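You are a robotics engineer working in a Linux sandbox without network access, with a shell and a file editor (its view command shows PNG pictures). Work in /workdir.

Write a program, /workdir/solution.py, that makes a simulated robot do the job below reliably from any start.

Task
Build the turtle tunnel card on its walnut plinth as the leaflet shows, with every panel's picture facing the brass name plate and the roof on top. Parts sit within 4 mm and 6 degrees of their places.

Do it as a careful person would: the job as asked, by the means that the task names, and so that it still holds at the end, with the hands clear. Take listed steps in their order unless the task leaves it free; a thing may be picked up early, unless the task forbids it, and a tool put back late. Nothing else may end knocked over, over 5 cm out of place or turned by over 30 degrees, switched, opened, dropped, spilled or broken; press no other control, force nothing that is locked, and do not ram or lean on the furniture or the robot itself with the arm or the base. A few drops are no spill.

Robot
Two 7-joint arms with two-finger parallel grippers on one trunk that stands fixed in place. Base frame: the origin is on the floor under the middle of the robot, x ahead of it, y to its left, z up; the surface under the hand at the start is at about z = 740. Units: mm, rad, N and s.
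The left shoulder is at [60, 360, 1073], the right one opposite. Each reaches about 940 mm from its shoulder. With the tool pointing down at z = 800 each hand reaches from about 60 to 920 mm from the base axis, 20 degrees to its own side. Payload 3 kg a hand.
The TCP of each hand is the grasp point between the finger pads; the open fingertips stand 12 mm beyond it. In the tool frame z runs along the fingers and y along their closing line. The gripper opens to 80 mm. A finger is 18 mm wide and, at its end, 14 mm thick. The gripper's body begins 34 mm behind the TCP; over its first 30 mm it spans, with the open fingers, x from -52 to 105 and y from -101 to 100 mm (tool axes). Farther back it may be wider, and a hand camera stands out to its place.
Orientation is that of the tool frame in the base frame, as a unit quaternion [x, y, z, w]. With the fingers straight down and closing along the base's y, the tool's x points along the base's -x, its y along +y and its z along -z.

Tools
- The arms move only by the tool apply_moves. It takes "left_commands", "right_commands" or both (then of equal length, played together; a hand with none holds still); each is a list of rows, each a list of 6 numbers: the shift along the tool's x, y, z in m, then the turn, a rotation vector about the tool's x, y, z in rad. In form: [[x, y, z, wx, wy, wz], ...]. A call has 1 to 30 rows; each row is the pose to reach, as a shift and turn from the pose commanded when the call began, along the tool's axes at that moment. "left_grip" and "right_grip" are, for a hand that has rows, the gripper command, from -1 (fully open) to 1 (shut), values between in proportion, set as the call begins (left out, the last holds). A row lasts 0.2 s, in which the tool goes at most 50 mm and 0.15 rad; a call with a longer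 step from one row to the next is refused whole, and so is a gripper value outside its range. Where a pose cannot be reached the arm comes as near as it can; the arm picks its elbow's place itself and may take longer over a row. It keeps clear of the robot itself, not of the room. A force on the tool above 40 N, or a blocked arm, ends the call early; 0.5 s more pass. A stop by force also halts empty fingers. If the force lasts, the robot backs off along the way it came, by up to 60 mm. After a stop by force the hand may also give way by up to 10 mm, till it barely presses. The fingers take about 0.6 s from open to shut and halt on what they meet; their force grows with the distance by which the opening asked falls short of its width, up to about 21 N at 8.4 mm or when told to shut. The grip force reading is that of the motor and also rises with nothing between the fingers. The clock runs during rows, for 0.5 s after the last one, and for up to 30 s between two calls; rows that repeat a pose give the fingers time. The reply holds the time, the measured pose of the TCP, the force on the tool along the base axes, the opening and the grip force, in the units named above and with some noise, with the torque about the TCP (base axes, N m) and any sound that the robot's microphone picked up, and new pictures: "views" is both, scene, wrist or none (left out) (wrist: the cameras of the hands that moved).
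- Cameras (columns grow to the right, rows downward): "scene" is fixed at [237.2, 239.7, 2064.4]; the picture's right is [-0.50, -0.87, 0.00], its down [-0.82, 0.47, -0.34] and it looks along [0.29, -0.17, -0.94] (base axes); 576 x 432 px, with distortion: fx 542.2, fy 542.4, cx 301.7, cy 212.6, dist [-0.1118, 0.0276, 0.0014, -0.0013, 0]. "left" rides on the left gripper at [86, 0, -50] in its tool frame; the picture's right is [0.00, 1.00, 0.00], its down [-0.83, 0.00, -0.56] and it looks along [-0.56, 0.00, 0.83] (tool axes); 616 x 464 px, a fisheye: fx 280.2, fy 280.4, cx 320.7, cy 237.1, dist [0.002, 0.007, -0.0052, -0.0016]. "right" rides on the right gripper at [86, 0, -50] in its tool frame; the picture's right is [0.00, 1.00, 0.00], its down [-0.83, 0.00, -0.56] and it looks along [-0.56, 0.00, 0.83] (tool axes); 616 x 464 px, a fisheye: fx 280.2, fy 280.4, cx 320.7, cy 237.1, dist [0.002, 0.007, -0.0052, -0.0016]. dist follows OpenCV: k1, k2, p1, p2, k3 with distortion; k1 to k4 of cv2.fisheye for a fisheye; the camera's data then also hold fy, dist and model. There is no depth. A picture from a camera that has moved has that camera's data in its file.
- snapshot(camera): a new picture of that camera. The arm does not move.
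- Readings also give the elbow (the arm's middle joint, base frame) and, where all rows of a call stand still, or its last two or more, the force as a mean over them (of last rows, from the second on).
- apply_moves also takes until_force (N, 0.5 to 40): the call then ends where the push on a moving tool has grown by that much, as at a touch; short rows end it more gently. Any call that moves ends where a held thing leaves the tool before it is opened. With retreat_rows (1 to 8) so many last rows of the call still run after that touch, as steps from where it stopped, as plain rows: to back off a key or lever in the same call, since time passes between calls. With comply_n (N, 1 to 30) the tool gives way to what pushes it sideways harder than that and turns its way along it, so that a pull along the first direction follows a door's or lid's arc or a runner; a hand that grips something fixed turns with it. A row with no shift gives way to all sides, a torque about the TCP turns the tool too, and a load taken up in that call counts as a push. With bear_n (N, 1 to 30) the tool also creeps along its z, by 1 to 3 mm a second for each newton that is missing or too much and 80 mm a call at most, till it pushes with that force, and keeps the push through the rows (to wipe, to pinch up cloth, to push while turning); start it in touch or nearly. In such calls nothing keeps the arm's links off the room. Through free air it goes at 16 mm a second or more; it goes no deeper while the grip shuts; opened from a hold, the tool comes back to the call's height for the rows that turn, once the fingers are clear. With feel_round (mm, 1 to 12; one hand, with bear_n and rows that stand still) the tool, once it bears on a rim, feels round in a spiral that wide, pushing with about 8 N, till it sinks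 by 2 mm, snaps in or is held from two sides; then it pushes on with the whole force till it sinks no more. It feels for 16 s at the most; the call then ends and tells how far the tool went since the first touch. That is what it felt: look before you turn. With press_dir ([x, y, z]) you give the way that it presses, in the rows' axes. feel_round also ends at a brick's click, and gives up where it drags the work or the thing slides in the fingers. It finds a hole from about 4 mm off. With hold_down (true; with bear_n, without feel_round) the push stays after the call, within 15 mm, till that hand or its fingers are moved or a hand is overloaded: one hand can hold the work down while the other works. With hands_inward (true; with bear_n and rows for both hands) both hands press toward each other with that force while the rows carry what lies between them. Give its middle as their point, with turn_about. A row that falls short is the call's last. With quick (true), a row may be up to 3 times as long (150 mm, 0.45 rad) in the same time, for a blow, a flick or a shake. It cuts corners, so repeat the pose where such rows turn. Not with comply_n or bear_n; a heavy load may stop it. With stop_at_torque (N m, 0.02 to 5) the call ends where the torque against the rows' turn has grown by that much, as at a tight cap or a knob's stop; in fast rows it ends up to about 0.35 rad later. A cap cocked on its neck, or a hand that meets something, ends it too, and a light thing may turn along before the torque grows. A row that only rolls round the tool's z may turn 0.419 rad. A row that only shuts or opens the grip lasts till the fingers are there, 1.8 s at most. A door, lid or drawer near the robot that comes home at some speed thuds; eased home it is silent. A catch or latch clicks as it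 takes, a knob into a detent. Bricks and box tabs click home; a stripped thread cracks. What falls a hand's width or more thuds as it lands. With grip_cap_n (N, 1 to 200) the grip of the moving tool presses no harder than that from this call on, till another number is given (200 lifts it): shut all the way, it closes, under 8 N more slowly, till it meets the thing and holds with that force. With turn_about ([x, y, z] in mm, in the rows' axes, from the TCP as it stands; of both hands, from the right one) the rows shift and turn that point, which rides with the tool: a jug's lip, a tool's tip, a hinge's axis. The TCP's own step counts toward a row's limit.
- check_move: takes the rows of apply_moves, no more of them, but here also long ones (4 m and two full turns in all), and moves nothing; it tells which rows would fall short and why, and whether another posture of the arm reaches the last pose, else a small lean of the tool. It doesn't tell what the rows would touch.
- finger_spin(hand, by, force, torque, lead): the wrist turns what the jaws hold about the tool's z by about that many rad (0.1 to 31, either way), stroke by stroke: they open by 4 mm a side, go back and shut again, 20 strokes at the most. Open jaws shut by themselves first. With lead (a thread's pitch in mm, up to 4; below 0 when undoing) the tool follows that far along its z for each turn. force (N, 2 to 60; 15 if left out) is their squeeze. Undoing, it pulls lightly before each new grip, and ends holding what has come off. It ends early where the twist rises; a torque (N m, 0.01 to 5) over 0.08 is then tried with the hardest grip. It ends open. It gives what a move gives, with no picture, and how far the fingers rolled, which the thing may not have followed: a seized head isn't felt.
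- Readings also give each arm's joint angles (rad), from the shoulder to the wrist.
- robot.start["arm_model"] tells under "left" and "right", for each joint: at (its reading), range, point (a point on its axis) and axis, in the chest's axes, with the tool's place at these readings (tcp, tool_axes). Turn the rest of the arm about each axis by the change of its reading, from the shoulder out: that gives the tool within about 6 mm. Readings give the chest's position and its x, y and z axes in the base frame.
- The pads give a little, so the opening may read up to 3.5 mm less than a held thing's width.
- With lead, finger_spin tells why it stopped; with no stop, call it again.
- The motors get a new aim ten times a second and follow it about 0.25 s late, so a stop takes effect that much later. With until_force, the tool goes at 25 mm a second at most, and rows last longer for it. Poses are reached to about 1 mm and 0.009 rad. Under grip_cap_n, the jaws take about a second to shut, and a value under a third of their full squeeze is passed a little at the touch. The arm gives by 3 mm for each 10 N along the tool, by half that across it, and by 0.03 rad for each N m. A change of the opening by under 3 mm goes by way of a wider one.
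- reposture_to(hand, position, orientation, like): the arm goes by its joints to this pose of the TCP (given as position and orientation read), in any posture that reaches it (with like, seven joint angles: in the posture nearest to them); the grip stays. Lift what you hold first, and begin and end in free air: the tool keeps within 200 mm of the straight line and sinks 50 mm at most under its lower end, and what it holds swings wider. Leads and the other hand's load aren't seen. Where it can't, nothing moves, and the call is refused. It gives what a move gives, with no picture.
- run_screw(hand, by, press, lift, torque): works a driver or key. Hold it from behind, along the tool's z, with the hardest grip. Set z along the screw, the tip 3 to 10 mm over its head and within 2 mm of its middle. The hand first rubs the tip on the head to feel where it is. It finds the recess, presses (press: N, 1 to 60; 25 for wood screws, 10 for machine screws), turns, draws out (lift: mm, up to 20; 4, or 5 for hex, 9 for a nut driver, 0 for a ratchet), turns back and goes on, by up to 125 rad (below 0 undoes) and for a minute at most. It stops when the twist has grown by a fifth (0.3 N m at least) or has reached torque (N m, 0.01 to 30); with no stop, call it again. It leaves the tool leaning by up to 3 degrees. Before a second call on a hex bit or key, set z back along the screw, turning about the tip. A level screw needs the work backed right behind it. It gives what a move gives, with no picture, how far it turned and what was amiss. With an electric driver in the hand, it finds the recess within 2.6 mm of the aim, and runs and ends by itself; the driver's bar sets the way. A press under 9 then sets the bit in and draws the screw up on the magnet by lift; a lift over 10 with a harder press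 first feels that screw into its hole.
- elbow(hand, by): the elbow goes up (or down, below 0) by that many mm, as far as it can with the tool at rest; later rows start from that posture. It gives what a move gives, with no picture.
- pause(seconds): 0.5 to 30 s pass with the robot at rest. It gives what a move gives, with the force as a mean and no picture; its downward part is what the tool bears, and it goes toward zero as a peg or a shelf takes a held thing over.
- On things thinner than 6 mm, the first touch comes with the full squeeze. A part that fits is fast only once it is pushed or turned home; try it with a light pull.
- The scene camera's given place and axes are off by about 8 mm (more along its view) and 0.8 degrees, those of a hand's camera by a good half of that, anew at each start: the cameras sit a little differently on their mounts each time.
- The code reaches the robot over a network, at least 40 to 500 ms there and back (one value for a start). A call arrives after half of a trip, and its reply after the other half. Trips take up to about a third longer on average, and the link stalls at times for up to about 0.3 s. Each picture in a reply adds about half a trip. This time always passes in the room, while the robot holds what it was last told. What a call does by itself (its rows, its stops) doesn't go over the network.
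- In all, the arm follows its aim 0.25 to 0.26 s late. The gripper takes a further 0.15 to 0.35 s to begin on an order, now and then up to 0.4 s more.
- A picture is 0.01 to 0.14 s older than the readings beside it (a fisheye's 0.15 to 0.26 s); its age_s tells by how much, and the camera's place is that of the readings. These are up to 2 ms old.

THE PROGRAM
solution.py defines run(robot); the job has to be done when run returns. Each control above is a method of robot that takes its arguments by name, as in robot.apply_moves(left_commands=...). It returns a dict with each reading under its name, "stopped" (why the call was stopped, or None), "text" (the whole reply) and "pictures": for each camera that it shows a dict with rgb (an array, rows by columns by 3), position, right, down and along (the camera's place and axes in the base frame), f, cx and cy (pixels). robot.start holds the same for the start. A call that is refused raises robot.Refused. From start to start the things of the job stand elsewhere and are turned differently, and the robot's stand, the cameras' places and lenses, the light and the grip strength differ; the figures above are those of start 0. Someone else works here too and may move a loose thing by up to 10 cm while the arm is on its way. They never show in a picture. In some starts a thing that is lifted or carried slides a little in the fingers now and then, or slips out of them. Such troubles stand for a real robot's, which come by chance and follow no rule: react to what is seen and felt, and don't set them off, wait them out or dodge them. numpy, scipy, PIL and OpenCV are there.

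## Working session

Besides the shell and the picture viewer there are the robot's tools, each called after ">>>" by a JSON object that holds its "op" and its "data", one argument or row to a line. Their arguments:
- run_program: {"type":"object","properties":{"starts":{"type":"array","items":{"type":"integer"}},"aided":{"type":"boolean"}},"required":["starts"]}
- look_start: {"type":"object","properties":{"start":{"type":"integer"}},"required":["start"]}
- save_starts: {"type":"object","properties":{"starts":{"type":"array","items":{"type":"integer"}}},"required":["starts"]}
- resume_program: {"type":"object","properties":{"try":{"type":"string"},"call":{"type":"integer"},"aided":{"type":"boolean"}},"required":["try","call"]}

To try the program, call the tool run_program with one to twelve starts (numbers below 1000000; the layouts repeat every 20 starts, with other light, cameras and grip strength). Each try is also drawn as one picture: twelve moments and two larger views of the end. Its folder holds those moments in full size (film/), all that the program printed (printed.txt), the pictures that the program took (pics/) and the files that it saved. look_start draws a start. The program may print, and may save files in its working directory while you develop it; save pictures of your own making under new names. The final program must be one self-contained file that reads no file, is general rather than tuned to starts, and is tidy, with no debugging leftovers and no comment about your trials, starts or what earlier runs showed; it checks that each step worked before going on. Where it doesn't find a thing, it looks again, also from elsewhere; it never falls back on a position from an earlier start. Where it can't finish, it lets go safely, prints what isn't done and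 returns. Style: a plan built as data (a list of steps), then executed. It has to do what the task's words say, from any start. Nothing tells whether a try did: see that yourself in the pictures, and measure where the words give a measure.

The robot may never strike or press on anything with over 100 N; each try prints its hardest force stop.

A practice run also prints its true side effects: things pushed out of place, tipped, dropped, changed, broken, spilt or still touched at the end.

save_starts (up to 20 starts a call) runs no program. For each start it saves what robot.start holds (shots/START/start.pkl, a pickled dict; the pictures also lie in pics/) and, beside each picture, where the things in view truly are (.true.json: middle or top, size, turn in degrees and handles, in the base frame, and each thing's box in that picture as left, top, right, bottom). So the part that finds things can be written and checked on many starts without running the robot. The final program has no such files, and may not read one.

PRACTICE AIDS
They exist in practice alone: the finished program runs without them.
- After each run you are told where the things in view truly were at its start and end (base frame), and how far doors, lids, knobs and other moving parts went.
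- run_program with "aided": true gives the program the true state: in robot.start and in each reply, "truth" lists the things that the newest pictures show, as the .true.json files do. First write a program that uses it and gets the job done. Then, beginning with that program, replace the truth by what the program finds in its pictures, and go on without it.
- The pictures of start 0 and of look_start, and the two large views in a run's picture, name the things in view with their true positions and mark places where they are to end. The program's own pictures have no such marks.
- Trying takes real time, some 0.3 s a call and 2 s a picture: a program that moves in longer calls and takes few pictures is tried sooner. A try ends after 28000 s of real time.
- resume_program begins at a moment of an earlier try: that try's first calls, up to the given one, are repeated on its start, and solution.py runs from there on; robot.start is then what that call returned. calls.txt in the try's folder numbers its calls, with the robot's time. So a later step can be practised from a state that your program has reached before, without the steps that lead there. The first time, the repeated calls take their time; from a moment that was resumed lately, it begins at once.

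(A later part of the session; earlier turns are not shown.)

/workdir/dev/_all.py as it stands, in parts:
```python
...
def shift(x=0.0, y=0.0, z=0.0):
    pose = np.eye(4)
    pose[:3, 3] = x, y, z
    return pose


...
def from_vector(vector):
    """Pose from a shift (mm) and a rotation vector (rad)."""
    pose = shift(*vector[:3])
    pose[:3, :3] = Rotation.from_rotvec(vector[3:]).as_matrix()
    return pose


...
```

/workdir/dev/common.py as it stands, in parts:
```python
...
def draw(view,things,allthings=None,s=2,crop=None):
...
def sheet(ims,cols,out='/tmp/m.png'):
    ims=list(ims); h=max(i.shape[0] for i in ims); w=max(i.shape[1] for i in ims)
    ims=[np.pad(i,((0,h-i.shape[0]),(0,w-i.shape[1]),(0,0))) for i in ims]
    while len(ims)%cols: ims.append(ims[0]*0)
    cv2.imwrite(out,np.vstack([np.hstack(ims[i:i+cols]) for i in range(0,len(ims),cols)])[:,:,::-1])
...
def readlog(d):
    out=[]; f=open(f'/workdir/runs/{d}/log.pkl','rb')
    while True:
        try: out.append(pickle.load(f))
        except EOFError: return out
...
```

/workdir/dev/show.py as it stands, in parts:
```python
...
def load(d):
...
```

>>> {"op": "run_program", "data": {
  "starts": [1,2,3,4,5,6,7,8,9,13,14,15],
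  "aided": true
}}

```text
start 1: the program ran to its end; ended at 363 s after 213 calls; force stops 0; side effects: none; picture: runs/010_start1/film.png
truly, at the start (base frame, mm): grooved side wall middle [672.0, 204.0, 805.0], turned -90.0 degrees; grooved side wall middle [672.0, -44.0, 805.0], turned 90.0 degrees; cream window panel middle [719.0, -152.0, 791.0], turned -90.0 degrees; pink coral panel middle [540.0, 312.0, 791.0], turned -90.0 degrees; green turtle panel middle [720.0, 312.0, 791.0], turned -90.0 degrees; teal wave panel middle [650.0, -152.0, 791.0], turned -90.0 degrees; blue bubble panel middle [630.0, 312.0, 791.0], turned -90.0 degrees; walnut roof middle [458.0, -32.0, 761.0], turned 162.0 degrees; walnut plinth middle [629.0, 80.0, 763.0], turned -90.0 degrees; tunnel card board middle [627.0, 80.0, 752.0], turned -90.0 degrees; tunnel card leaflet middle [892.0, 80.0, 873.0], turned -90.0 degrees
truly, at the end (base frame, mm): grooved side wall middle [636.0, 136.0, 813.0], turned -90.0 degrees; grooved side wall middle [638.0, 22.0, 813.0], turned 91.0 degrees; cream window panel middle [601.0, 71.0, 867.0], turned -89.0 degrees; pink coral panel middle [619.0, 77.0, 815.0], turned -89.0 degrees; green turtle panel middle [637.0, 77.0, 815.0], turned -89.0 degrees; teal wave panel middle [655.0, 78.0, 815.0], turned -89.0 degrees; blue bubble panel middle [673.0, 78.0, 815.0], turned -89.0 degrees; walnut roof middle [458.0, -32.0, 761.0], turned 162.0 degrees; walnut plinth middle [629.0, 79.0, 763.0], turned -89.0 degrees; tunnel card board middle [627.0, 80.0, 752.0], turned -90.0 degrees; tunnel card leaflet middle [892.0, 80.0, 873.0], turned -90.0 degrees
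[196] TROUBLE the part is not in the fingers as it was taken
[201] TROUBLE a move was stopped: stopped in row 14 (right hand): the arm was blocked (forearm on something ou
[205] TROUBLE a move was stopped: stopped in row 3 (right hand): the arm was blocked (forearm on something out
[209] TROUBLE a move was stopped: stopped in row 4 (right hand): the arm was blocked (forearm on something out
[213] TROUBLE a move was stopped: stopped in row 3 (right hand): the arm was blocked (forearm on something out
Not done: a move was stopped: stopped in row 3 (right hand): the arm was blocked (forearm on something outside

start 2: the program ran to its end; ended at 434 s after 232 calls; force stops 0; side effects: none; picture: runs/010_start2/film.png
truly, at the start (base frame, mm): grooved side wall middle [672.0, 154.0, 805.0], turned -90.0 degrees; grooved side wall middle [672.0, -94.0, 805.0], turned 90.0 degrees; cream window panel middle [720.0, -202.0, 791.0], turned -90.0 degrees; pink coral panel middle [539.0, 262.0, 791.0], turned -90.0 degrees; green turtle panel middle [720.0, 262.0, 791.0], turned -90.0 degrees; teal wave panel middle [650.0, -202.0, 791.0], turned -90.0 degrees; blue bubble panel middle [630.0, 262.0, 791.0], turned -90.0 degrees; walnut roof middle [540.0, -233.0, 764.0], turned 8.0 degrees; walnut plinth middle [629.0, 30.0, 763.0], turned -90.0 degrees; tunnel card board middle [627.0, 30.0, 752.0], turned -90.0 degrees; tunnel card leaflet middle [892.0, 30.0, 873.0], turned -90.0 degrees
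truly, at the end (base frame, mm): grooved side wall middle [639.0, 87.0, 813.0], turned -90.0 degrees; grooved side wall middle [638.0, -26.0, 813.0], turned 90.0 degrees; cream window panel middle [602.0, 32.0, 815.0], turned -90.0 degrees; pink coral panel middle [621.0, 32.0, 815.0], turned -90.0 degrees; green turtle panel middle [639.0, 32.0, 815.0], turned -90.0 degrees; teal wave panel middle [656.0, 31.0, 815.0], turned -90.0 degrees; walnut roof middle [639.0, 31.0, 870.0], turned 90.0 degrees
[202] TROUBLE a move was stopped: stopped in row 15 (right hand): the arm was blocked; the commanded pose is n

start 3: the program ran to its end; ended at 399 s after 208 calls; force stops 2, the hardest at 43 N; side effects: none; picture: runs/010_start3/film.png
truly, at the start (base frame, mm): grooved side wall middle [722.0, 254.0, 805.0], turned -90.0 degrees; grooved side wall middle [722.0, 6.0, 805.0], turned 90.0 degrees; cream window panel middle [769.0, -102.0, 791.0], turned -90.0 degrees; pink coral panel middle [590.0, 362.0, 791.0], turned -90.0 degrees; green turtle panel middle [770.0, 362.0, 791.0], turned -90.0 degrees; teal wave panel middle [700.0, -102.0, 791.0], turned -90.0 degrees; blue bubble panel middle [680.0, 362.0, 791.0], turned -90.0 degrees; walnut roof middle [541.0, -117.0, 763.0], turned -4.0 degrees; walnut plinth middle [679.0, 130.0, 763.0], turned -90.0 degrees; tunnel card board middle [677.0, 130.0, 752.0], turned -90.0 degrees
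truly, at the end (base frame, mm): grooved side wall middle [687.0, 186.0, 813.0], turned -90.0 degrees; grooved side wall middle [687.0, 73.0, 813.0], turned 90.0 degrees; cream window panel middle [646.0, 128.0, 870.0], turned -99.0 degrees; pink coral panel middle [567.0, 311.0, 758.0], turned -91.0 degrees; green turtle panel middle [687.0, 130.0, 815.0], turned -90.0 degrees; teal wave panel middle [705.0, 130.0, 815.0], turned -90.0 degrees; blue bubble panel middle [723.0, 130.0, 815.0], turned -90.0 degrees; walnut roof middle [541.0, -117.0, 763.0], turned -4.0 degrees; walnut plinth middle [679.0, 130.0, 763.0], turned -90.0 degrees; tunnel card board middle [677.0, 130.0, 752.0], turned -90.0 degrees; tunnel card leaflet middle [942.0, 130.0, 873.0], turned -90.0 degrees
[168] TROUBLE a move was stopped: stopped in row 9 (left hand): the held thing left the tool; the commanded po
[177] TROUBLE the part is not where it was
[190] TROUBLE a move was stopped: the right hand fell short of its aim
[195] TROUBLE a move was stopped: stopped in row 9 (right hand): the arm was blocked (forearm on something out
[200] TROUBLE a move was stopped: stopped in row 4 (right hand): the force on the tool passed its limit at 43 
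[204] TROUBLE a move was stopped: stopped in row 2 (right hand): the force on the tool passed its limit at 40 
[208] TROUBLE a move was stopped: stopped in row 4 (right hand): the arm was blocked (forearm on something out
Not done: a move was stopped: stopped in row 4 (right hand): the arm was blocked (forearm on something outside

start 4: the program ran to its end; ended at 466 s after 228 calls; force stops 0; side effects: none; picture: runs/010_start4/film.png
truly, at the start (base frame, mm): grooved side wall middle [672.0, 154.0, 805.0], turned -90.0 degrees; grooved side wall middle [672.0, -94.0, 805.0], turned 90.0 degrees; cream window panel middle [720.0, -202.0, 791.0], turned -90.0 degrees; pink coral panel middle [539.0, 262.0, 791.0], turned -90.0 degrees; green turtle panel middle [720.0, 262.0, 791.0], turned -90.0 degrees; teal wave panel middle [650.0, -202.0, 791.0], turned -90.0 degrees; blue bubble panel middle [630.0, 262.0, 791.0], turned -90.0 degrees; walnut roof middle [500.0, -156.0, 764.0], turned -75.0 degrees; walnut plinth middle [629.0, 30.0, 763.0], turned -90.0 degrees; tunnel card board middle [627.0, 30.0, 752.0], turned -90.0 degrees; tunnel card leaflet middle [892.0, 30.0, 873.0], turned -90.0 degrees
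truly, at the end (base frame, mm): grooved side wall middle [639.0, 87.0, 813.0], turned -90.0 degrees; grooved side wall middle [639.0, -26.0, 813.0], turned 90.0 degrees; cream window panel middle [603.0, 31.0, 815.0], turned -90.0 degrees; pink coral panel middle [621.0, 31.0, 815.0], turned -90.0 degrees; green turtle panel middle [639.0, 31.0, 815.0], turned -90.0 degrees; teal wave panel middle [657.0, 32.0, 815.0], turned -90.0 degrees; walnut roof middle [639.0, 30.0, 870.0], turned -90.0 degrees

start 5: the program ran to its end; ended at 388 s after 237 calls; force stops 0; side effects: none; picture: runs/010_start5/film.png
truly, at the start (base frame, mm): grooved side wall middle [672.0, 154.0, 805.0], turned -90.0 degrees; grooved side wall middle [672.0, -94.0, 805.0], turned 90.0 degrees; cream window panel middle [719.0, -202.0, 791.0], turned -90.0 degrees; pink coral panel middle [540.0, 262.0, 791.0], turned -90.0 degrees; green turtle panel middle [720.0, 262.0, 791.0], turned -90.0 degrees; teal wave panel middle [650.0, -202.0, 791.0], turned -90.0 degrees; blue bubble panel middle [630.0, 262.0, 791.0], turned -90.0 degrees; walnut roof middle [475.0, -139.0, 761.0], turned 95.0 degrees; walnut plinth middle [629.0, 30.0, 763.0], turned -90.0 degrees; tunnel card board middle [627.0, 30.0, 752.0], turned -90.0 degrees; tunnel card leaflet middle [892.0, 30.0, 873.0], turned -90.0 degrees
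truly, at the end (base frame, mm): grooved side wall middle [637.0, 86.0, 813.0], turned -90.0 degrees; grooved side wall middle [637.0, -27.0, 813.0], turned 90.0 degrees; cream window panel middle [601.0, 30.0, 815.0], turned -90.0 degrees; pink coral panel middle [619.0, 31.0, 815.0], turned -90.0 degrees; green turtle panel middle [637.0, 31.0, 815.0], turned -90.0 degrees; teal wave panel middle [655.0, 30.0, 815.0], turned -90.0 degrees; walnut roof middle [637.0, 30.0, 870.0], turned 90.0 degrees
[31] TROUBLE a move was stopped: the left hand fell short of its aim
[207] TROUBLE a move was stopped: stopped in row 15 (right hand): the arm was blocked (forearm on something ou

start 6: the program ran to its end; ended at 373 s after 210 calls; force stops 0; side effects: none; picture: runs/010_start6/film.png
truly, at the start (base frame, mm): grooved side wall middle [672.0, 154.0, 805.0], turned -90.0 degrees; grooved side wall middle [672.0, -94.0, 805.0], turned 90.0 degrees; cream window panel middle [720.0, -202.0, 791.0], turned -90.0 degrees; pink coral panel middle [539.0, 262.0, 791.0], turned -90.0 degrees; green turtle panel middle [720.0, 262.0, 791.0], turned -90.0 degrees; teal wave panel middle [650.0, -202.0, 791.0], turned -90.0 degrees; blue bubble panel middle [630.0, 262.0, 791.0], turned -90.0 degrees; walnut roof middle [514.0, -170.0, 764.0], turned -41.0 degrees; walnut plinth middle [629.0, 30.0, 763.0], turned -90.0 degrees; tunnel card board middle [627.0, 30.0, 752.0], turned -90.0 degrees; tunnel card leaflet middle [892.0, 30.0, 873.0], turned -90.0 degrees
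truly, at the end (base frame, mm): grooved side wall middle [637.0, 87.0, 813.0], turned -90.0 degrees; grooved side wall middle [637.0, -26.0, 813.0], turned 90.0 degrees; cream window panel middle [600.0, 30.0, 815.0], turned -90.0 degrees; pink coral panel middle [619.0, 30.0, 815.0], turned -90.0 degrees; green turtle panel middle [637.0, 31.0, 815.0], turned -90.0 degrees; teal wave panel middle [655.0, 30.0, 815.0], turned -90.0 degrees; blue bubble panel middle [673.0, 31.0, 815.0], turned -90.0 degrees; walnut roof middle [514.0, -170.0, 764.0], turned -41.0 degrees; walnut plinth middle [629.0, 30.0, 763.0], turned -90.0 degrees; tunnel card board middle [627.0, 30.0, 752.0], turned -90.0 degrees; tunnel card leaflet middle [892.0, 30.0, 873.0], turned -90.0 degrees
[202] TROUBLE a move was stopped: stopped in row 14 (right hand): the arm was blocked; the commanded pose is n
[206] TROUBLE a move was stopped: stopped in row 3 (right hand): the arm was blocked (forearm on something out
[210] TROUBLE a move was stopped: stopped in row 4 (right hand): the arm was blocked; the commanded pose is no
Not done: a move was stopped: stopped in row 4 (right hand): the arm was blocked; the commanded pose is now th

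start 7: the program ran to its end; ended at 369 s after 226 calls; force stops 0; side effects: none; picture: runs/010_start7/film.png
truly, at the start (base frame, mm): grooved side wall middle [672.0, 154.0, 805.0], turned -90.0 degrees; grooved side wall middle [672.0, -94.0, 805.0], turned 90.0 degrees; cream window panel middle [720.0, -202.0, 791.0], turned -90.0 degrees; pink coral panel middle [539.0, 262.0, 791.0], turned -90.0 degrees; green turtle panel middle [720.0, 262.0, 791.0], turned -90.0 degrees; teal wave panel middle [650.0, -202.0, 791.0], turned -90.0 degrees; blue bubble panel middle [630.0, 262.0, 791.0], turned -90.0 degrees; walnut roof middle [480.0, -145.0, 762.0], turned -121.0 degrees; walnut plinth middle [629.0, 30.0, 763.0], turned -90.0 degrees; tunnel card board middle [627.0, 30.0, 752.0], turned -90.0 degrees; tunnel card leaflet middle [892.0, 30.0, 873.0], turned -90.0 degrees
truly, at the end (base frame, mm): grooved side wall middle [638.0, 87.0, 813.0], turned -90.0 degrees; grooved side wall middle [638.0, -26.0, 813.0], turned 90.0 degrees; cream window panel middle [602.0, 30.0, 815.0], turned -90.0 degrees; pink coral panel middle [620.0, 31.0, 815.0], turned -90.0 degrees; green turtle panel middle [638.0, 31.0, 815.0], turned -90.0 degrees; teal wave panel middle [656.0, 31.0, 815.0], turned -90.0 degrees; walnut roof middle [638.0, 30.0, 870.0], turned -90.0 degrees

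start 8: the program ran to its end; ended at 411 s after 229 calls; force stops 0; side effects: none; picture: runs/010_start8/film.png
truly, at the start (base frame, mm): grooved side wall middle [722.0, 154.0, 805.0], turned -90.0 degrees; grooved side wall middle [722.0, -94.0, 805.0], turned 90.0 degrees; cream window panel middle [769.0, -202.0, 791.0], turned -90.0 degrees; pink coral panel middle [590.0, 262.0, 791.0], turned -90.0 degrees; green turtle panel middle [770.0, 262.0, 791.0], turned -90.0 degrees; teal wave panel middle [700.0, -202.0, 791.0], turned -90.0 degrees; blue bubble panel middle [680.0, 262.0, 791.0], turned -90.0 degrees; walnut roof middle [536.0, -164.0, 763.0], turned 136.0 degrees; walnut plinth middle [679.0, 30.0, 763.0], turned -90.0 degrees; tunnel card board middle [677.0, 30.0, 752.0], turned -90.0 degrees; tunnel card leaflet middle [942.0, 30.0, 873.0], turned -90.0 degrees
truly, at the end (base frame, mm): grooved side wall middle [689.0, 87.0, 813.0], turned -90.0 degrees; grooved side wall middle [689.0, -26.0, 813.0], turned 90.0 degrees; cream window panel middle [652.0, 30.0, 815.0], turned -90.0 degrees; pink coral panel middle [671.0, 31.0, 815.0], turned -90.0 degrees; green turtle panel middle [689.0, 30.0, 815.0], turned -90.0 degrees; teal wave panel middle [707.0, 30.0, 815.0], turned -90.0 degrees; walnut roof middle [690.0, 30.0, 871.0], turned 90.0 degrees

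start 9: the program ran to its end; ended at 375 s after 208 calls; force stops 0; side effects: none; picture: runs/010_start9/film.png
truly, at the start (base frame, mm): grooved side wall middle [672.0, 154.0, 805.0], turned -90.0 degrees; grooved side wall middle [672.0, -94.0, 805.0], turned 90.0 degrees; cream window panel middle [719.0, -202.0, 791.0], turned -90.0 degrees; pink coral panel middle [540.0, 262.0, 791.0], turned -90.0 degrees; green turtle panel middle [720.0, 262.0, 791.0], turned -90.0 degrees; teal wave panel middle [650.0, -202.0, 791.0], turned -90.0 degrees; blue bubble panel middle [630.0, 262.0, 791.0], turned -90.0 degrees; walnut roof middle [522.0, -241.0, 764.0], turned -171.0 degrees; walnut plinth middle [629.0, 30.0, 763.0], turned -90.0 degrees; tunnel card board middle [627.0, 30.0, 752.0], turned -90.0 degrees; tunnel card leaflet middle [892.0, 30.0, 873.0], turned -90.0 degrees
truly, at the end (base frame, mm): grooved side wall middle [639.0, 87.0, 813.0], turned -90.0 degrees; grooved side wall middle [639.0, -26.0, 813.0], turned 90.0 degrees; cream window panel middle [603.0, 30.0, 815.0], turned -90.0 degrees; pink coral panel middle [622.0, 31.0, 815.0], turned -90.0 degrees; green turtle panel middle [639.0, 31.0, 815.0], turned -90.0 degrees; teal wave panel middle [657.0, 30.0, 815.0], turned -90.0 degrees; blue bubble panel middle [676.0, 30.0, 815.0], turned -90.0 degrees; walnut roof middle [522.0, -241.0, 764.0], turned -171.0 degrees
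[200] TROUBLE a move was stopped: stopped in row 14 (right hand): the arm was blocked; the commanded pose is n
[204] TROUBLE a move was stopped: stopped in row 4 (right hand): the arm was blocked (forearm on something out

start 13: the program ran to its end; ended at 348 s after 208 calls; force stops 0; side effects: none; picture: runs/010_start13/film.png
truly, at the start (base frame, mm): grooved side wall middle [672.0, 254.0, 805.0], turned -90.0 degrees; grooved side wall middle [672.0, 6.0, 805.0], turned 90.0 degrees; cream window panel middle [719.0, -102.0, 791.0], turned -90.0 degrees; pink coral panel middle [540.0, 362.0, 791.0], turned -90.0 degrees; green turtle panel middle [720.0, 362.0, 791.0], turned -90.0 degrees; teal wave panel middle [650.0, -102.0, 791.0], turned -90.0 degrees; blue bubble panel middle [630.0, 362.0, 791.0], turned -90.0 degrees; walnut roof middle [464.0, 61.0, 761.0], turned 121.0 degrees; walnut plinth middle [629.0, 130.0, 763.0], turned -90.0 degrees; tunnel card leaflet middle [892.0, 130.0, 873.0], turned -90.0 degrees; tunnel card board middle [627.0, 130.0, 752.0], turned -90.0 degrees
truly, at the end (base frame, mm): grooved side wall middle [640.0, 187.0, 813.0], turned -90.0 degrees; grooved side wall middle [639.0, 74.0, 813.0], turned 90.0 degrees; cream window panel middle [604.0, 132.0, 815.0], turned -90.0 degrees; pink coral panel middle [621.0, 130.0, 815.0], turned -90.0 degrees; green turtle panel middle [640.0, 130.0, 815.0], turned -90.0 degrees; teal wave panel middle [658.0, 131.0, 815.0], turned -90.0 degrees; blue bubble panel middle [675.0, 130.0, 815.0], turned -90.0 degrees; walnut roof middle [464.0, 61.0, 761.0], turned 121.0 degrees; walnut plinth middle [632.0, 131.0, 763.0], turned -90.0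 degrees; tunnel card board middle [627.0, 130.0, 752.0], turned -90.0 degrees; tunnel card leaflet middle [892.0, 130.0, 873.0], turned -90.0 degrees
[200] TROUBLE a move was stopped: stopped in row 12 (right hand): the arm was blocked (forearm on something ou
[204] TROUBLE a move was stopped: stopped in row 3 (right hand): the arm was blocked (forearm on something out
[208] TROUBLE a move was stopped: stopped in row 4 (right hand): the arm was blocked (forearm on something out
Not done: a move was stopped: stopped in row 4 (right hand): the arm was blocked (forearm on something outside

start 14: the program ran to its end; ended at 621 s after 364 calls; force stops 0; side effects: none; picture: runs/010_start14/film.png
truly, at the start (base frame, mm): grooved side wall middle [722.0, 104.0, 805.0], turned -90.0 degrees; grooved side wall middle [722.0, -144.0, 805.0], turned 90.0 degrees; cream window panel middle [770.0, -252.0, 791.0], turned -90.0 degrees; pink coral panel middle [589.0, 212.0, 791.0], turned -90.0 degrees; green turtle panel middle [770.0, 212.0, 791.0], turned -90.0 degrees; teal wave panel middle [700.0, -252.0, 791.0], turned -90.0 degrees; blue bubble panel middle [680.0, 212.0, 791.0], turned -90.0 degrees; walnut roof middle [564.0, -213.0, 764.0], turned -21.0 degrees; walnut plinth middle [680.0, -20.0, 763.0], turned -90.0 degrees; tunnel card board middle [677.0, -20.0, 752.0], turned -90.0 degrees; tunnel card leaflet middle [942.0, -20.0, 873.0], turned -90.0 degrees
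truly, at the end (base frame, mm): grooved side wall middle [670.0, 31.0, 813.0], turned -85.0 degrees; grooved side wall middle [680.0, -82.0, 813.0], turned 95.0 degrees; cream window panel middle [652.0, -14.0, 864.0], turned -121.0 degrees; pink coral panel middle [572.0, -16.0, 763.0], turned -4.0 degrees; green turtle panel middle [660.0, -17.0, 818.0], turned 5.0 degrees; teal wave panel middle [693.0, -23.0, 815.0], turned -85.0 degrees; blue bubble panel middle [710.0, -22.0, 815.0], turned -85.0 degrees; walnut roof middle [682.0, -11.0, 882.0], turned -96.0 degrees
[177] TROUBLE the part is not in the fingers as it was taken
[188] TROUBLE the part is not where it was
[230] TROUBLE the part is not in the fingers as it was taken
[239] TROUBLE the part is not where it was
[291] TROUBLE the part does not go in
[300] TROUBLE the part is not where it was
[351] TROUBLE the part does not go in
[360] TROUBLE the part is not where it was

start 15: the program ran to its end; ended at 425 s after 222 calls; force stops 0; side effects: none; picture: runs/010_start15/film.png
truly, at the start (base frame, mm): grooved side wall middle [772.0, 54.0, 805.0], turned -90.0 degrees; grooved side wall middle [772.0, -194.0, 805.0], turned 90.0 degrees; cream window panel middle [820.0, -302.0, 791.0], turned -90.0 degrees; pink coral panel middle [639.0, 162.0, 791.0], turned -90.0 degrees; green turtle panel middle [820.0, 162.0, 791.0], turned -90.0 degrees; teal wave panel middle [750.0, -302.0, 791.0], turned -90.0 degrees; blue bubble panel middle [730.0, 162.0, 791.0], turned -90.0 degrees; walnut roof middle [590.0, -342.0, 763.0], turned -57.0 degrees; walnut plinth middle [730.0, -70.0, 763.0], turned -90.0 degrees; tunnel card board middle [727.0, -70.0, 752.0],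 turned -90.0 degrees
truly, at the end (base frame, mm): grooved side wall middle [739.0, -12.0, 813.0], turned -91.0 degrees; grooved side wall middle [738.0, -126.0, 813.0], turned 89.0 degrees; cream window panel middle [702.0, -68.0, 815.0], turned -91.0 degrees; pink coral panel middle [721.0, -69.0, 815.0], turned -91.0 degrees; green turtle panel middle [739.0, -68.0, 815.0], turned -91.0 degrees; teal wave panel middle [757.0, -69.0, 815.0], turned -91.0 degrees; walnut roof middle [739.0, -69.0, 870.0], turned -91.0 degrees
```

```bash
cd /workdir/dev; python3 -c "
from common import *
for d,rng,sd in (('010_start6',range(197,211),'right'),('010_start3',range(183,200),'right'),('010_start5',range(29,34),'left')):
    log=readlog(d); print(d)
    for i in rng:
        n,kw,r=log[i]
        if sd+'_commands' in kw or n=='reposture_to': print(i,n[:5],np.array(r[sd+'_position']).round(),np.array(r[sd+'_joint angles']),np.array(r[sd+'_elbow']).round(),[l[:230] for l in r['text'].split('\n') if 'stopped' in l or 'reach' in l])
"; grep -h -B4 -A1 "TROUBLE the part is not in the f\|held thing left" ../runs/010_start{1,3,14}/trace.txt | cut -c1-170
```

```text
010_start6
197 apply [600.  31. 850.] [-0.22  1.04  1.06  1.67 -1.01  1.09 -0.4 ] [ 360. -354. 1197.] []
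198 apply [601.  31. 880.] [-0.25  1.01  1.11  1.67 -0.99  1.13 -0.41] [ 358. -357. 1211.] []
199 apply [601.  31. 929.] [-0.27  0.94  1.16  1.66 -0.92  1.19 -0.44] [ 343. -359. 1232.] []
202 apply [ 495. -290. 1006.] [-1.77  0.6   1.98  2.48 -0.65  1.03  0.44] [ 104. -526. 1351.] ['stopped in row 14 (right hand): the arm was blocked; the commanded pose is now the measured one']
204 apply [ 496. -290.  974.] [-1.72  0.56  1.88  2.51 -0.67  0.93  0.44] [ 116. -515. 1353.] []
206 apply [ 488. -316.  999.] [-1.89  0.59  2.02  2.52 -0.63  0.99  0.48] [  86. -523. 1358.] ['stopped in row 3 (right hand): the arm was blocked (forearm on something outside); the commanded pose is now the measured one']
208 apply [ 488. -316.  974.] [-1.85  0.55  1.94  2.54 -0.65  0.92  0.48] [  97. -515. 1361.] []
210 apply [ 481. -336. 1010.] [-1.97  0.63  2.06  2.52 -0.64  1.04  0.53] [  71. -530. 1352.] ['left hand out of reach, approached as far as the arm can: row 4 (row 4: joint 5, 6 at its end (1 is at the shoulder); short by 9.0 mm and 0.035 rad)', 'stopped in row 4 (right hand): the arm was blocked; the commanded pose is now the measured one']
010_start3
184 apply [ 768. -104.  908.] [-0.04  0.87  0.56  1.31 -0.52  1.04 -0.98] [ 349. -328. 1223.] []
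186 apply [ 764. -102.  860.] [-0.04  0.94  0.56  1.34 -0.57  0.96 -0.93] [ 359. -329. 1203.] []
187 apply [ 767. -103.  826.] [-0.03  1.    0.53  1.31 -0.59  0.92 -0.93] [ 366. -326. 1184.] []
188 apply [ 767. -103.  826.] [-0.03  1.    0.53  1.31 -0.59  0.92 -0.93] [ 366. -326. 1184.] []
189 apply [ 765. -103.  850.] [-0.04  0.95  0.55  1.33 -0.57  0.94 -0.94] [ 362. -328. 1199.] []
190 apply [653. 124. 958.] [ 0.1   1.22  1.24  1.03 -1.1   1.5  -0.51] [ 358. -250. 1158.] ['right hand out of reach, approached as far as the arm can: row 13 (row 13: the arm would meet the other arm; short by 7.0 mm and 0.0 rad)']
192 apply [653. 123. 958.] [ 0.1   1.22  1.24  1.03 -1.1   1.5  -0.51] [ 357. -252. 1161.] []
193 apply [653. 123. 974.] [ 0.11  1.2   1.25  1.01 -1.09  1.52 -0.52] [ 353. -247. 1164.] []
195 apply [563. -56. 996.] [-0.68  0.85  1.47  1.96 -0.92  1.24  0.35] [ 303. -452. 1275.] ['stopped in row 9 (right hand): the arm was blocked (forearm on something outside); the commanded pose is now the measured one']
197 apply [562. -54. 972.] [-0.67  0.92  1.46  1.97 -0.99  1.24  0.38] [ 313. -454. 1258.] []
199 apply [590.  50. 945.] [-0.52  0.95  1.24  2.02 -1.74  0.57  1.03] [ 336. -428. 1233.] []
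010_start5
31 apply [635. 179. 909.] [-0.25  0.38  0.55  2.14 -0.27  0.53 -0.14] [ 246.  363. 1343.] []
32 apply [634. 182. 977.] [-0.31  0.24  0.61  2.12 -0.14  0.67 -0.23] [ 210.  358. 1366.] []
   [190] measure cream wind [-37.43  -0.68  86.36  -0.19  -0.14  -0.34] sup 0.95 moved [0.51 0.17] plinth [636.52  79.55   0.45]
   [192 t=337.6] right at [599.4  81.7 929.4] F [0.3 0.4 6.2] w 1.8 
   [193 t=340.0] right at [600.6  82.9 901.3] F [0.3 2.3 2.7] w 1.8 STOP stopped in row 9 (right hand): the force on the tool changed by as much as was asked; the 
   [196] measure cream wind [-38.33  -0.46  86.84  -0.53   1.05  -1.4 ] sup 0.37 moved [2.   1.84] plinth [636.85  79.7    0.52]
   [196] TROUBLE the part is not in the fingers as it was taken
   [198 t=345.0] right at [600.1  80.5 936.6] F [ 0.6 -0.1  0.8] w 11.9 
--
== pink coral panel [158 t=314.7 cpu=46] left [  0.    0.   75.5 180.    0.   90. ]
   [163] settle pink coral [-94.91 231.56 -23.68   0.04  -3.76   0.38] sup 0.95 moved [0.73 1.77]
   [165 t=329.4] left at [586.6 361.1 825.7] F [-0.5 -1.3  0.1] w 24.5 
   [166 t=331.2] left at [586.7 361.  825.4] F [ 0.   0.3 -0.4] w 1.4 
   [168 t=335.8] left at [625.5 249.2 958.9] F [ 0.3 -0.8  0.1] w 0.0 STOP stopped in row 9 (left hand): the held thing left the tool; the commanded pose is now the 
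   [168] TROUBLE a move was stopped: stopped in row 9 (left hand): the held thing left the tool; the commanded pose is now the measured one
   [169 t=337.4] left at [625.2 250.4 959. ] F [0.6 0.2 0.9] w 10.0 
--
   [171] measure green turt [ 0.67  1.07 86.45 -0.08  0.    0.62] sup 0.85 moved [0.53 0.5 ] plinth [686.12 -21.06  -0.02]
   [173 t=325.3] left at [684.9 -23.  928.7] F [-1.   1.4  8.6] w 1.5 
   [174 t=327.9] left at [686.4 -18.5 897.7] F [0.7 1.8 1.4] w 2.0 STOP stopped in row 9 (left hand): the force on the tool changed by as much as was asked; the c
   [177] measure green turt [ 1.05 -0.29 87.44  0.84 -0.6   0.11] sup 0.33 moved [1.21 1.06] plinth [687.51 -18.28  -0.53]
   [177] TROUBLE the part is not in the fingers as it was taken
   [178 t=332.8] left at [685.9 -20.5 934.5] F [-0.4 -0.4 -0.1] w 11.9 
--
   [224] measure pink coral [-18.22   3.68  85.17   0.97   0.17   2.42] sup 0.68 moved [3.05 0.98] plinth [687.12 -17.09  -0.65]
   [226 t=409.6] left at [670.3  -3.4 936.8] F [-0.4  0.5  9.7] w 1.7 
   [227 t=411.2] left at [670.9  -4.4 932.4] F [ 0.2  0.3 -0.3] w 1.7 STOP stopped in row 4 (left hand): the force on the tool changed by as much as was asked; the c
   [230] measure pink coral [-16.92   0.59  83.29   1.43   0.09   1.61] sup 0.49 moved [3.1  1.53] plinth [687.52 -16.48  -0.7 ]
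   [230] TROUBLE the part is not in the fingers as it was taken
   [231 t=415.5] left at [670.5  -3.5 942. ] F [-0.5  0.3 -0.6] w 11.7 
```

View /workdir/runs/010_start6/film.png

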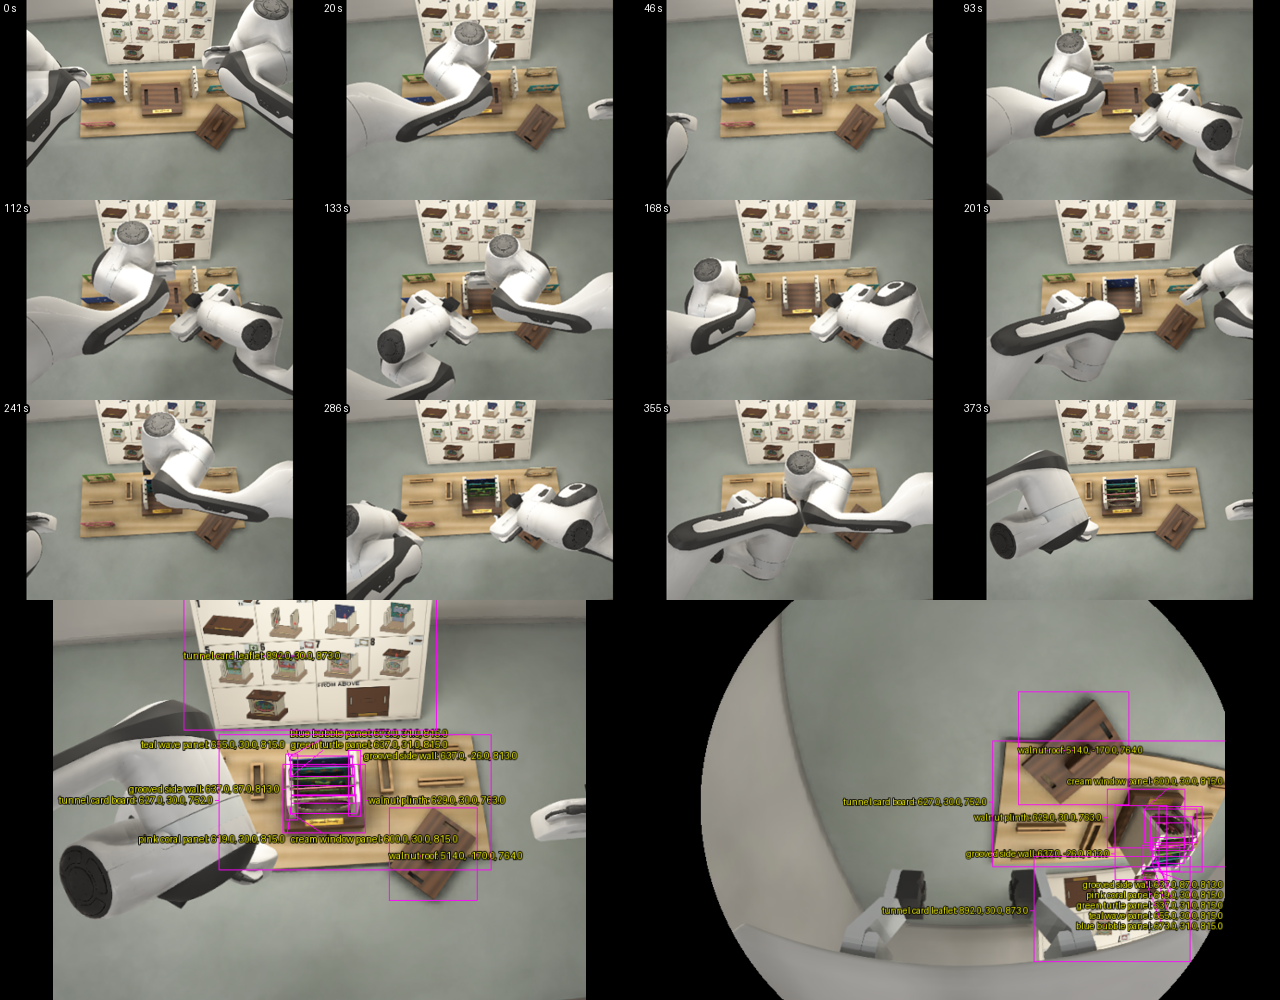

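```bash
cd /workdir/dev; cat > t9.py <<'E'
from common import *
def tool(r,sd):
    t=shift(*r[sd+'_position']); t[:3,:3]=Rotation.from_quat(r[sd+'_orientation']).as_matrix(); return t
A=[]
for d in sys.argv[1:]:
    log=readlog(d)
    for i,(n,kw,r) in enumerate(log):
        if kw.get('until_force')==12:
            sd='left' if 'left_commands' in kw else 'right'; k=sd=='right'
            def want(j):
                aim=log[j][2]['_state']['hands'][k][2]; v=np.array(log[j][1][sd+'_commands'][-1])*[1e3,1e3,1e3,1,1,1]
                return aim@from_vector(v)
            def err(j):
                w=want(j); t=tool(log[j][2],sd); return np.r_[t[:3,3]-w[:3,3],np.degrees(Rotation.from_matrix(t[:3,:3]@w[:3,:3].T).as_rotvec())]
            F=np.array(r.get(sd+'_mean force',r[sd+'_contact_force']))
            A.append(np.r_[err(i-4),err(i-1),err(i)])
            if np.linalg.norm(F)>1.5 or r['stopped']: print(d,i,sd[0],int(r[sd+'_gripper_width']),err(i-4)[:3].round(1),err(i-1).round(1),err(i)[:3].round(1),F.round(1),r[sd+'_wrist_torque'],'S' if r['stopped'] else '')
A=np.array(A); print(len(A),np.median(A,0),1.5*np.median(abs(A),0),sep='\n')
print(np.corrcoef(A[:,[0,6,12,1,7,13]].T))
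E
python3 t9.py $(cd ../runs; ls -d 010_*); python3 -c "
from common import *
log=readlog('010_start6')
for i,(n,kw,r) in enumerate(log):
    if n=='reposture_to': sd=kw['hand']; print(i,sd,log[i-1][2][sd+'_joint angles'],r[sd+'_joint angles'],r['t']-log[i-1][2]['t'],np.round(kw['position'],1),r[sd+'_position'],r['text'].split('\n')[-1])
"
```

```text
010_start1 192 r 1 [-2.3 -0.4  0.4] [-2.  -0.2  0.3 -0.2 -0.1 -0.1] [-1.9  1.5  3.3] [-0.   0.9  5.7] [-0.25, -0.03, -0.06] 
010_start14 70 r 11 [0.3 0.3 0.4] [ 0.1 -0.5  0.2 -0.   0.3  0. ] [-0.   0.7  6.6] [-1.  -0.3 -0.4] [-0.02, 0.02, 0.01] S
010_start14 75 r 11 [-0.   0.6 -0.7] [ 0.4  1.3 -0.8 -0.3 -0.1  0. ] [0.9 0.8 7.3] [-1.2 -0.3 -1.1] [-0.01, -0.1, 0.0] S
010_start14 80 r 12 [ 1.1  0.9 -0.3] [ 1.  -0.2  0.2 -0.3 -0.1  0.1] [-0.1  0.1  7.1] [-0.9 -0.3 -0.5] [-0.05, 0.02, -0.02] S
010_start14 85 r 11 [-0.3  0.3 -0.6] [-0.4  0.5 -0.7  0.2 -0.1 -0. ] [0.1 0.3 7.3] [-1.5 -1.3  0.4] [-0.03, 0.05, -0.01] S
010_start14 114 l 1 [-0.3  0.1  0.6] [-0.4  0.4  0.  -0.1 -0.1  0.2] [ 0.4 -0.7  6.8] [-0.1  0.1  0.4] [-0.04, -0.01, -0.02] S
010_start14 119 l 1 [ 0.3 -0.9 -0.2] [ 0.4 -0.3 -0.4 -0.1  0.  -0.3] [ 0.9 -1.8  4.8] [-1.1  0.5  7.8] [-0.39, 0.05, -0.05] 
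010_start14 173 l 1 [-0.1  0.4  0.3] [0.3 0.9 0.2 0.  0.1 0.1] [ 0.7 -0.9  5.4] [-0.9  1.5  9.8] [-0.41, 0.03, -0.01] 
010_start14 208 l 1 [0.6 0.4 0.6] [ 0.1 -0.   1.5 -0.2 -0.1 -0.1] [ 0.1 -0.4  5.4] [-0.5 -0.5  8.2] [0.33, 0.0, 0.01] 
010_start14 214 l 1 [-0.3 -0.4 -0.1] [-0.5  0.1  0.2  0.1 -0.2 -0.2] [ 0.4 -0.6  5.5] [-1.2 -0.7  7.9] [0.26, 0.12, 0.04] 
010_start14 220 l 1 [0.8 0.2 1.1] [ 0.1 -0.   1.2  0.  -0.3  0. ] [ 1.  -0.3  5.9] [-0.5 -0.5  8. ] [0.2, 0.02, 0.03] 
010_start14 226 l 1 [ 0.5  0.7 -0.7] [-0.7 -0.2 -0.6 -0.   0.4  0.1] [ 0.7 -0.2  5.9] [-1.  -0.2  9.7] [0.33, 0.1, 0.02] 
010_start14 261 r 1 [-0.3 -0.1  1.4] [ 0.3 -0.6  2.6 -0.  -0.1  0.2] [ 1.6 -0.2 12. ] [ 2.4 -1.3  3.2] [0.06, -0.19, -0.07] S
010_start14 266 r 1 [ 1.2 -0.4  1. ] [ 0.9  1.2  1.9  0.2 -0.1 -0. ] [ 3.1  0.7 10.4] [ 3.2 -0.6  2.8] [0.04, -0.17, -0.01] S
010_start14 271 r 1 [ 2.5 -0.2 -0.4] [ 1.9  0.2  2.4  0.2 -0.1  0.2] [ 2.6  0.6 12. ] [ 1.6 -1.5  3.5] [0.07, -0.16, -0.1] S
010_start14 276 r 1 [0.1 0.8 1.2] [ 0.7  0.7  2.7  0.1 -0.4 -0.5] [ 2.  -0.5  9. ] [ 1.4 -0.4 -0.3] [0.01, -0.12, -0.05] S
010_start14 281 r 1 [ 1.4 -1.7  0.9] [ 1.9 -1.2  1.2  0.1 -0.4  0.1] [3.  0.  7.2] [ 2.8 -1.2 11.1] [0.41, -0.24, -0.12] 
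010_start14 286 r 2 [ 2.8  0.6 -3.6] [-1.7  1.3  0.7  0.1  0.1  0. ] [1.  0.  6.3] [ 5.  -1.9 16.8] [0.59, -0.4, -0.2] 
010_start14 291 r 1 [ 0.5  0.1 -3.6] [-0.2 -0.7 -1.5 -0.  -0.1  0. ] [ 2.3 -0.9  6.5] [ 2.3 -0.2  3.1] [0.04, -0.22, -0.08] S
010_start14 320 r 13 [ 1.1 -0.2 -0.1] [ 0.5 -0.   0.1  0.1  0.1 -0.6] [0.8 0.8 5.9] [-1.1 -0.4  8.5] [0.35, 0.04, 0.02] 
010_start14 326 r 13 [ 0.3  0.4 -5.4] [ 0.2  0.2 -1.2 -0.3  0.   0.1] [ 0.9 -0.   8.2] [0.  0.  1.9] [0.09, 0.02, 0.04] S
010_start14 331 r 13 [ 0.4 -0.2 -1. ] [ 0.1  0.1 -0.1 -0.   0.1  0.2] [0.  0.5 8.6] [-0.3 -0.4  0.9] [0.1, -0.04, -0.04] S
010_start14 336 r 13 [-0.5 -0.3 -0.9] [-0.1  0.1  0.9 -0.1  0.  -0. ] [-0.2  0.5  9.5] [-0.3 -0.6  1.4] [0.14, 0.05, 0.03] S
010_start14 341 r 13 [-0.5 -0.2 -0.8] [-0.5  0.2 -0.1  0.   0.1 -0.1] [-0.1  0.2  8.8] [-0.5  0.1  1. ] [0.15, 0.01, 0.01] S
010_start14 346 r 13 [-0.5  0.6 -0.5] [-1.   0.8 -0.7 -0.1  0.1 -0.1] [0.4 1.4 7.5] [-0.2 -0.5  0.6] [0.04, 0.0, 0.0] S
010_start14 351 r 13 [-0.1  1.4  0.2] [ 0.3  0.4 -0.5  0.6  0.1  0.1] [0.7 0.8 7.9] [0.4 0.4 0. ] [0.01, 0.05, 0.0] S
010_start3 120 r 1 [-0.4 -0.   0.6] [ 0.  -0.2 -0.1  0.1  0.4  0.1] [0.  0.3 6.3] [-1.   0.5  9.7] [-0.38, 0.11, -0.04] 
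010_start3 125 r 1 [-0.1 -0.2 -4.4] [ 0.3 -0.3 -2.2 -0.  -0.  -0. ] [0.1 0.9 5.9] [-0.5  0.7 10.8] [-0.38, 0.06, -0.02] 
010_start5 75 r 11 [ 1.1  0.9 -0.4] [ 1.1  0.9  0.6 -0.1 -0.1  0.1] [-1.7  0.4 -0.8] [ 2.5 -0.8  0.4] [-0.04, -0.16, -0.06] 
010_start8 46 l 11 [-0.  -0.2  0. ] [ 0.  -0.  -0.1  0.   0.4 -0.2] [ 0.2 -0.5  7.7] [ 0.3  0.9 -0.6] [0.03, 0.04, 0.02] S
112
[ 0.11 -0.08  0.01  0.02 -0.03 -0.01  0.12 -0.01 -0.   -0.   -0.03  0.01  0.13  0.05  0.2   0.04 -0.04 -0.02]
[0.59 0.47 0.62 0.19 0.15 0.14 0.45 0.58 0.45 0.15 0.14 0.14 0.56 0.44 0.6  0.18 0.16 0.14]
[[ 1.    0.5   0.32  0.03  0.18 -0.1 ]
 [ 0.5   1.    0.2  -0.06 -0.01 -0.06]
 [ 0.32  0.2   1.   -0.    0.01 -0.05]
 [ 0.03 -0.06 -0.    1.    0.5   0.14]
 [ 0.18 -0.01  0.01  0.5   1.    0.05]
 [-0.1  -0.06 -0.05  0.14  0.05  1.  ]]
79 left [-2.187, 0.586, 2.129, 2.52, -0.571, 1.038, 0.344] [-0.101, -0.312, 0.003, 2.552, 0.002, 0.904, -0.098] 4.700000000000017 [ 479.8  400.9 1018.9] [479.7, 400.6, 1019.1] chest axes: [[1.0, 0.0, 0.0001], [0.0, 1.0, 0.0], [-0.0001, 0.0, 1.0]]
129 left [-0.948, -0.461, 0.831, 2.538, 0.41, 0.965, -0.412] [-0.089, -0.312, -0.007, 2.553, 0.0, 0.899, -0.093] 2.3000000000000114 [ 480.   400.6 1018.9] [480.3, 400.4, 1018.9] chest axes: [[1.0, 0.0, 0.0], [0.0, 1.0, 0.0], [0.0, 0.0, 1.0]]
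```

```bash
cd /workdir/dev; sed -n '1,12p' ../runs/010_start14/trace.txt | cut -c1-150; grep -A26 "^== blue" ../runs/010_start14/trace.txt | cut -c1-150;  python3 - <<'E'
from show import *
log,arms,vs,things=load('010_start14')
for i in (111,112,116,117): print(i,[(t['name'][:6],t['centre'],t['yaw'],t['tilt']) for t in vs[i].truth if t['name'][:4] in('groo','blue') or 'plinth' in t['name']])
ims=[]
for i,crop in ((116,(180,80,480,380)),(117,(170,130,470,430))):
    th=things(118); ims.append(draw(vs[i],[],th,3,crop))
sheet(ims,2)
E
```

```text
   [3] settle plinth     [694.75 -24.45 763.27   0.    -0.     0.02] sup 1.00 moved [15.06  0.02]
   [3] settle plinth     [682.34 -12.37 777.97   0.     0.    -0.19] sup 1.00 moved [5.33 0.19]
   [29] settle left wall  [ 34.96 124.03  -7.13   0.05  -0.16   0.04] sup 0.93 moved [ 11.57 179.96]
   [29] settle right wall [  34.7  -123.58   -7.38    0.13    0.19  179.88] sup 0.89 moved [2.53 0.26]
   [29] settle blue bubbl [ -4.45 231.84 -23.42  -0.01  -4.16   0.06] sup 0.96 moved [1.72 0.17]
   [29] settle teal wave  [  16.3  -232.2   -23.77   -0.02   -5.75   -0.06] sup 0.96 moved [1.93 1.75]
   [29] settle green turt [ 85.58 231.72 -24.23  -0.06  -4.25   0.1 ] sup 0.99 moved [2.02 0.28]
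   [29] settle pink coral [-93.11 231.79 -23.71   0.02  -6.25  -0.03] sup 0.81 moved [2.32 2.25]
   [29] settle cream wind [  86.22 -232.47  -23.18    0.05   -6.66   -0.05] sup 0.95 moved [5.42 6.66]
   [29] settle roof       [-122.92 -193.04  -23.46   -0.22    0.     68.81] sup 0.88 moved [3.92 2.82]
== left wall [29 t=55.3 cpu=35] left [  0.   0.  70. 180.   0. 180.]
   [34] settle left wall  [ 34.95 124.12  -7.43   0.08   0.01  -0.04] sup 0.95 moved [0.32 0.19]
== blue bubble panel [97 t=187.9 cpu=40] left [  0.    0.   75.5 180.    0.   90. ]
   [102] settle blue bubbl [ -4.4  231.56 -23.33   0.01  -3.83   0.01] sup 0.93 moved [0.24 0.33]
   [104 t=203.2] left at [677.1 211.7 826.3] F [ 1.3 -0.5 -0.5] w 24.1 
   [105 t=205.2] left at [677.2 211.7 826.4] F [0.  0.2 0. ] w 1.9 
   [109] measure blue bubbl [ 38.47   3.7  109.1   -0.16  -0.08   0.3 ] sup 0.91 moved [2.07 0.18] plinth [686.89 -20.15   0.  ]
   [112] measure blue bubbl [36.23  0.58 86.03 -0.13 -0.1   0.39] sup 0.89 moved [0.59 0.15] plinth [686.82 -20.4   -0.01]
   [114 t=220.0] left at [721.6 -22.2 932.2] F [-0.1  0.1  0.4] w 1.9 STOP stopped in row 9 (left hand): the force on the tool changed by as much as w
   [117] measure blue bubbl [36.5  -0.35 85.77 -0.11  0.   -0.05] sup 0.89 moved [0.12 0.06] plinth [686.8  -20.74  -0.06]
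   [119 t=226.8] left at [722.1 -23.5 930.2] F [-1.2  0.1  7.5] w 1.9 
   [120 t=228.5] left at [723.  -22.3 924. ] F [ 0.2 -1.1  4.5] w 2.0 STOP stopped in row 5 (left hand): the force on the tool changed by as much as w
   [123] measure blue bubbl [ 37.84 -11.63  85.73  -8.75  -0.52   0.01] sup 0.93 moved [11.61  9.05] plinth [686.69 -20.99   0.1 ]
   [125 t=236.0] left at [722.  -22.5 924.5] F [0.9 0.  0.8] w 2.0 
   [126 t=240.3] left at [721.7 -22.8 858.4] F [ 2.  -0.1  0.7] w 2.0 
   [127 t=243.6] left at [722.2 -23.  850.3] F [ 0.3 -0.2  0.9] w 2.0 STOP stopped in row 10 (left hand): the force on the tool changed by as much as 
   [128 t=245.0] left at [722.2 -23.  850.2] F [-0.6  0.3 -0.8] w 5.6 
   [132] measure blue bubbl [36.18  0.61 -0.75  0.48  0.    1.64] sup 0.78 moved [1.75 1.53] plinth [686.66 -21.35   0.01]
== teal wave panel [132 t=248.7 cpu=43] right [  0.    0.   75.5 180.    0.  -90. ]
   [137] settle teal wave  [  15.87 -230.1   -23.79   -0.05   -3.76    0.04] sup 0.94 moved [1.32 1.98]
   [139 t=265.1] right at [ 696.4 -251.3  826.6] F [-0.1 -0.1  0.4] w 23.3 
   [140 t=267.2] right at [ 697.4 -251.1  826.5] F [ 0.7  0.1 -0.7] w 1.6 
   [144] measure teal wave  [ 19.31  -1.47 107.7    0.11  -0.15   0.92] sup 0.73 moved [1.88 0.93] plinth [686.85 -21.04   0.01]
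   [147] measure teal wave  [16.93  0.35 86.07  0.19  0.31 -0.14] sup 0.72 moved [0.19 0.17] plinth [687.03 -20.83   0.1 ]
   [149 t=281.3] right at [704.4 -20.4 925.5] F [0.7 1.4 1.1] w 1.6 
   [150 t=285.5] right at [704.6 -19.6 859.2] F [ 0.  -0.2 -0.4] w 1.6 
   [151 t=288.4] right at [703.8 -20.9 851. ] F [ 2.4 -0.2  1.6] w 1.6 
   [152 t=289.8] right at [703.7 -20.4 850. ] F [-0.6 -0.5  0.2] w 5.3 
   [156] measure teal wave  [18.28 -0.35  0.86 -0.1  -0.18  0.05] sup 0.99 moved [0.21 0.21] plinth [686.71 -20.62   0.03]
111 [('groove', [687.0, 37.0, 813.0], -90.0, 0), ('groove', [687.0, -76.0, 813.0], 90.0, 0), ('blue b', [721.0, -21.0, 901.0], -90.0, 0), ('walnut', [680.0, -20.0, 763.0], -90.0, 0)]
112 [('groove', [687.0, 37.0, 813.0], -90.0, 0), ('groove', [687.0, -76.0, 813.0], 90.0, 0), ('blue b', [721.0, -21.0, 901.0], -90.0, 0), ('walnut', [680.0, -20.0, 763.0], -90.0, 0)]
116 [('groove', [687.0, 37.0, 813.0], -90.0, 0), ('groove', [687.0, -76.0, 813.0], 90.0, 0), ('blue b', [722.0, -22.0, 901.0], -90.0, 0), ('walnut', [680.0, -20.0, 763.0], -90.0, 0)]
117 [('groove', [687.0, 37.0, 813.0], -90.0, 0), ('groove', [687.0, -76.0, 813.0], 90.0, 0), ('blue b', [722.0, -22.0, 901.0], -90.0, 0), ('walnut', [680.0, -20.0, 763.0], -90.0, 0)]
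```

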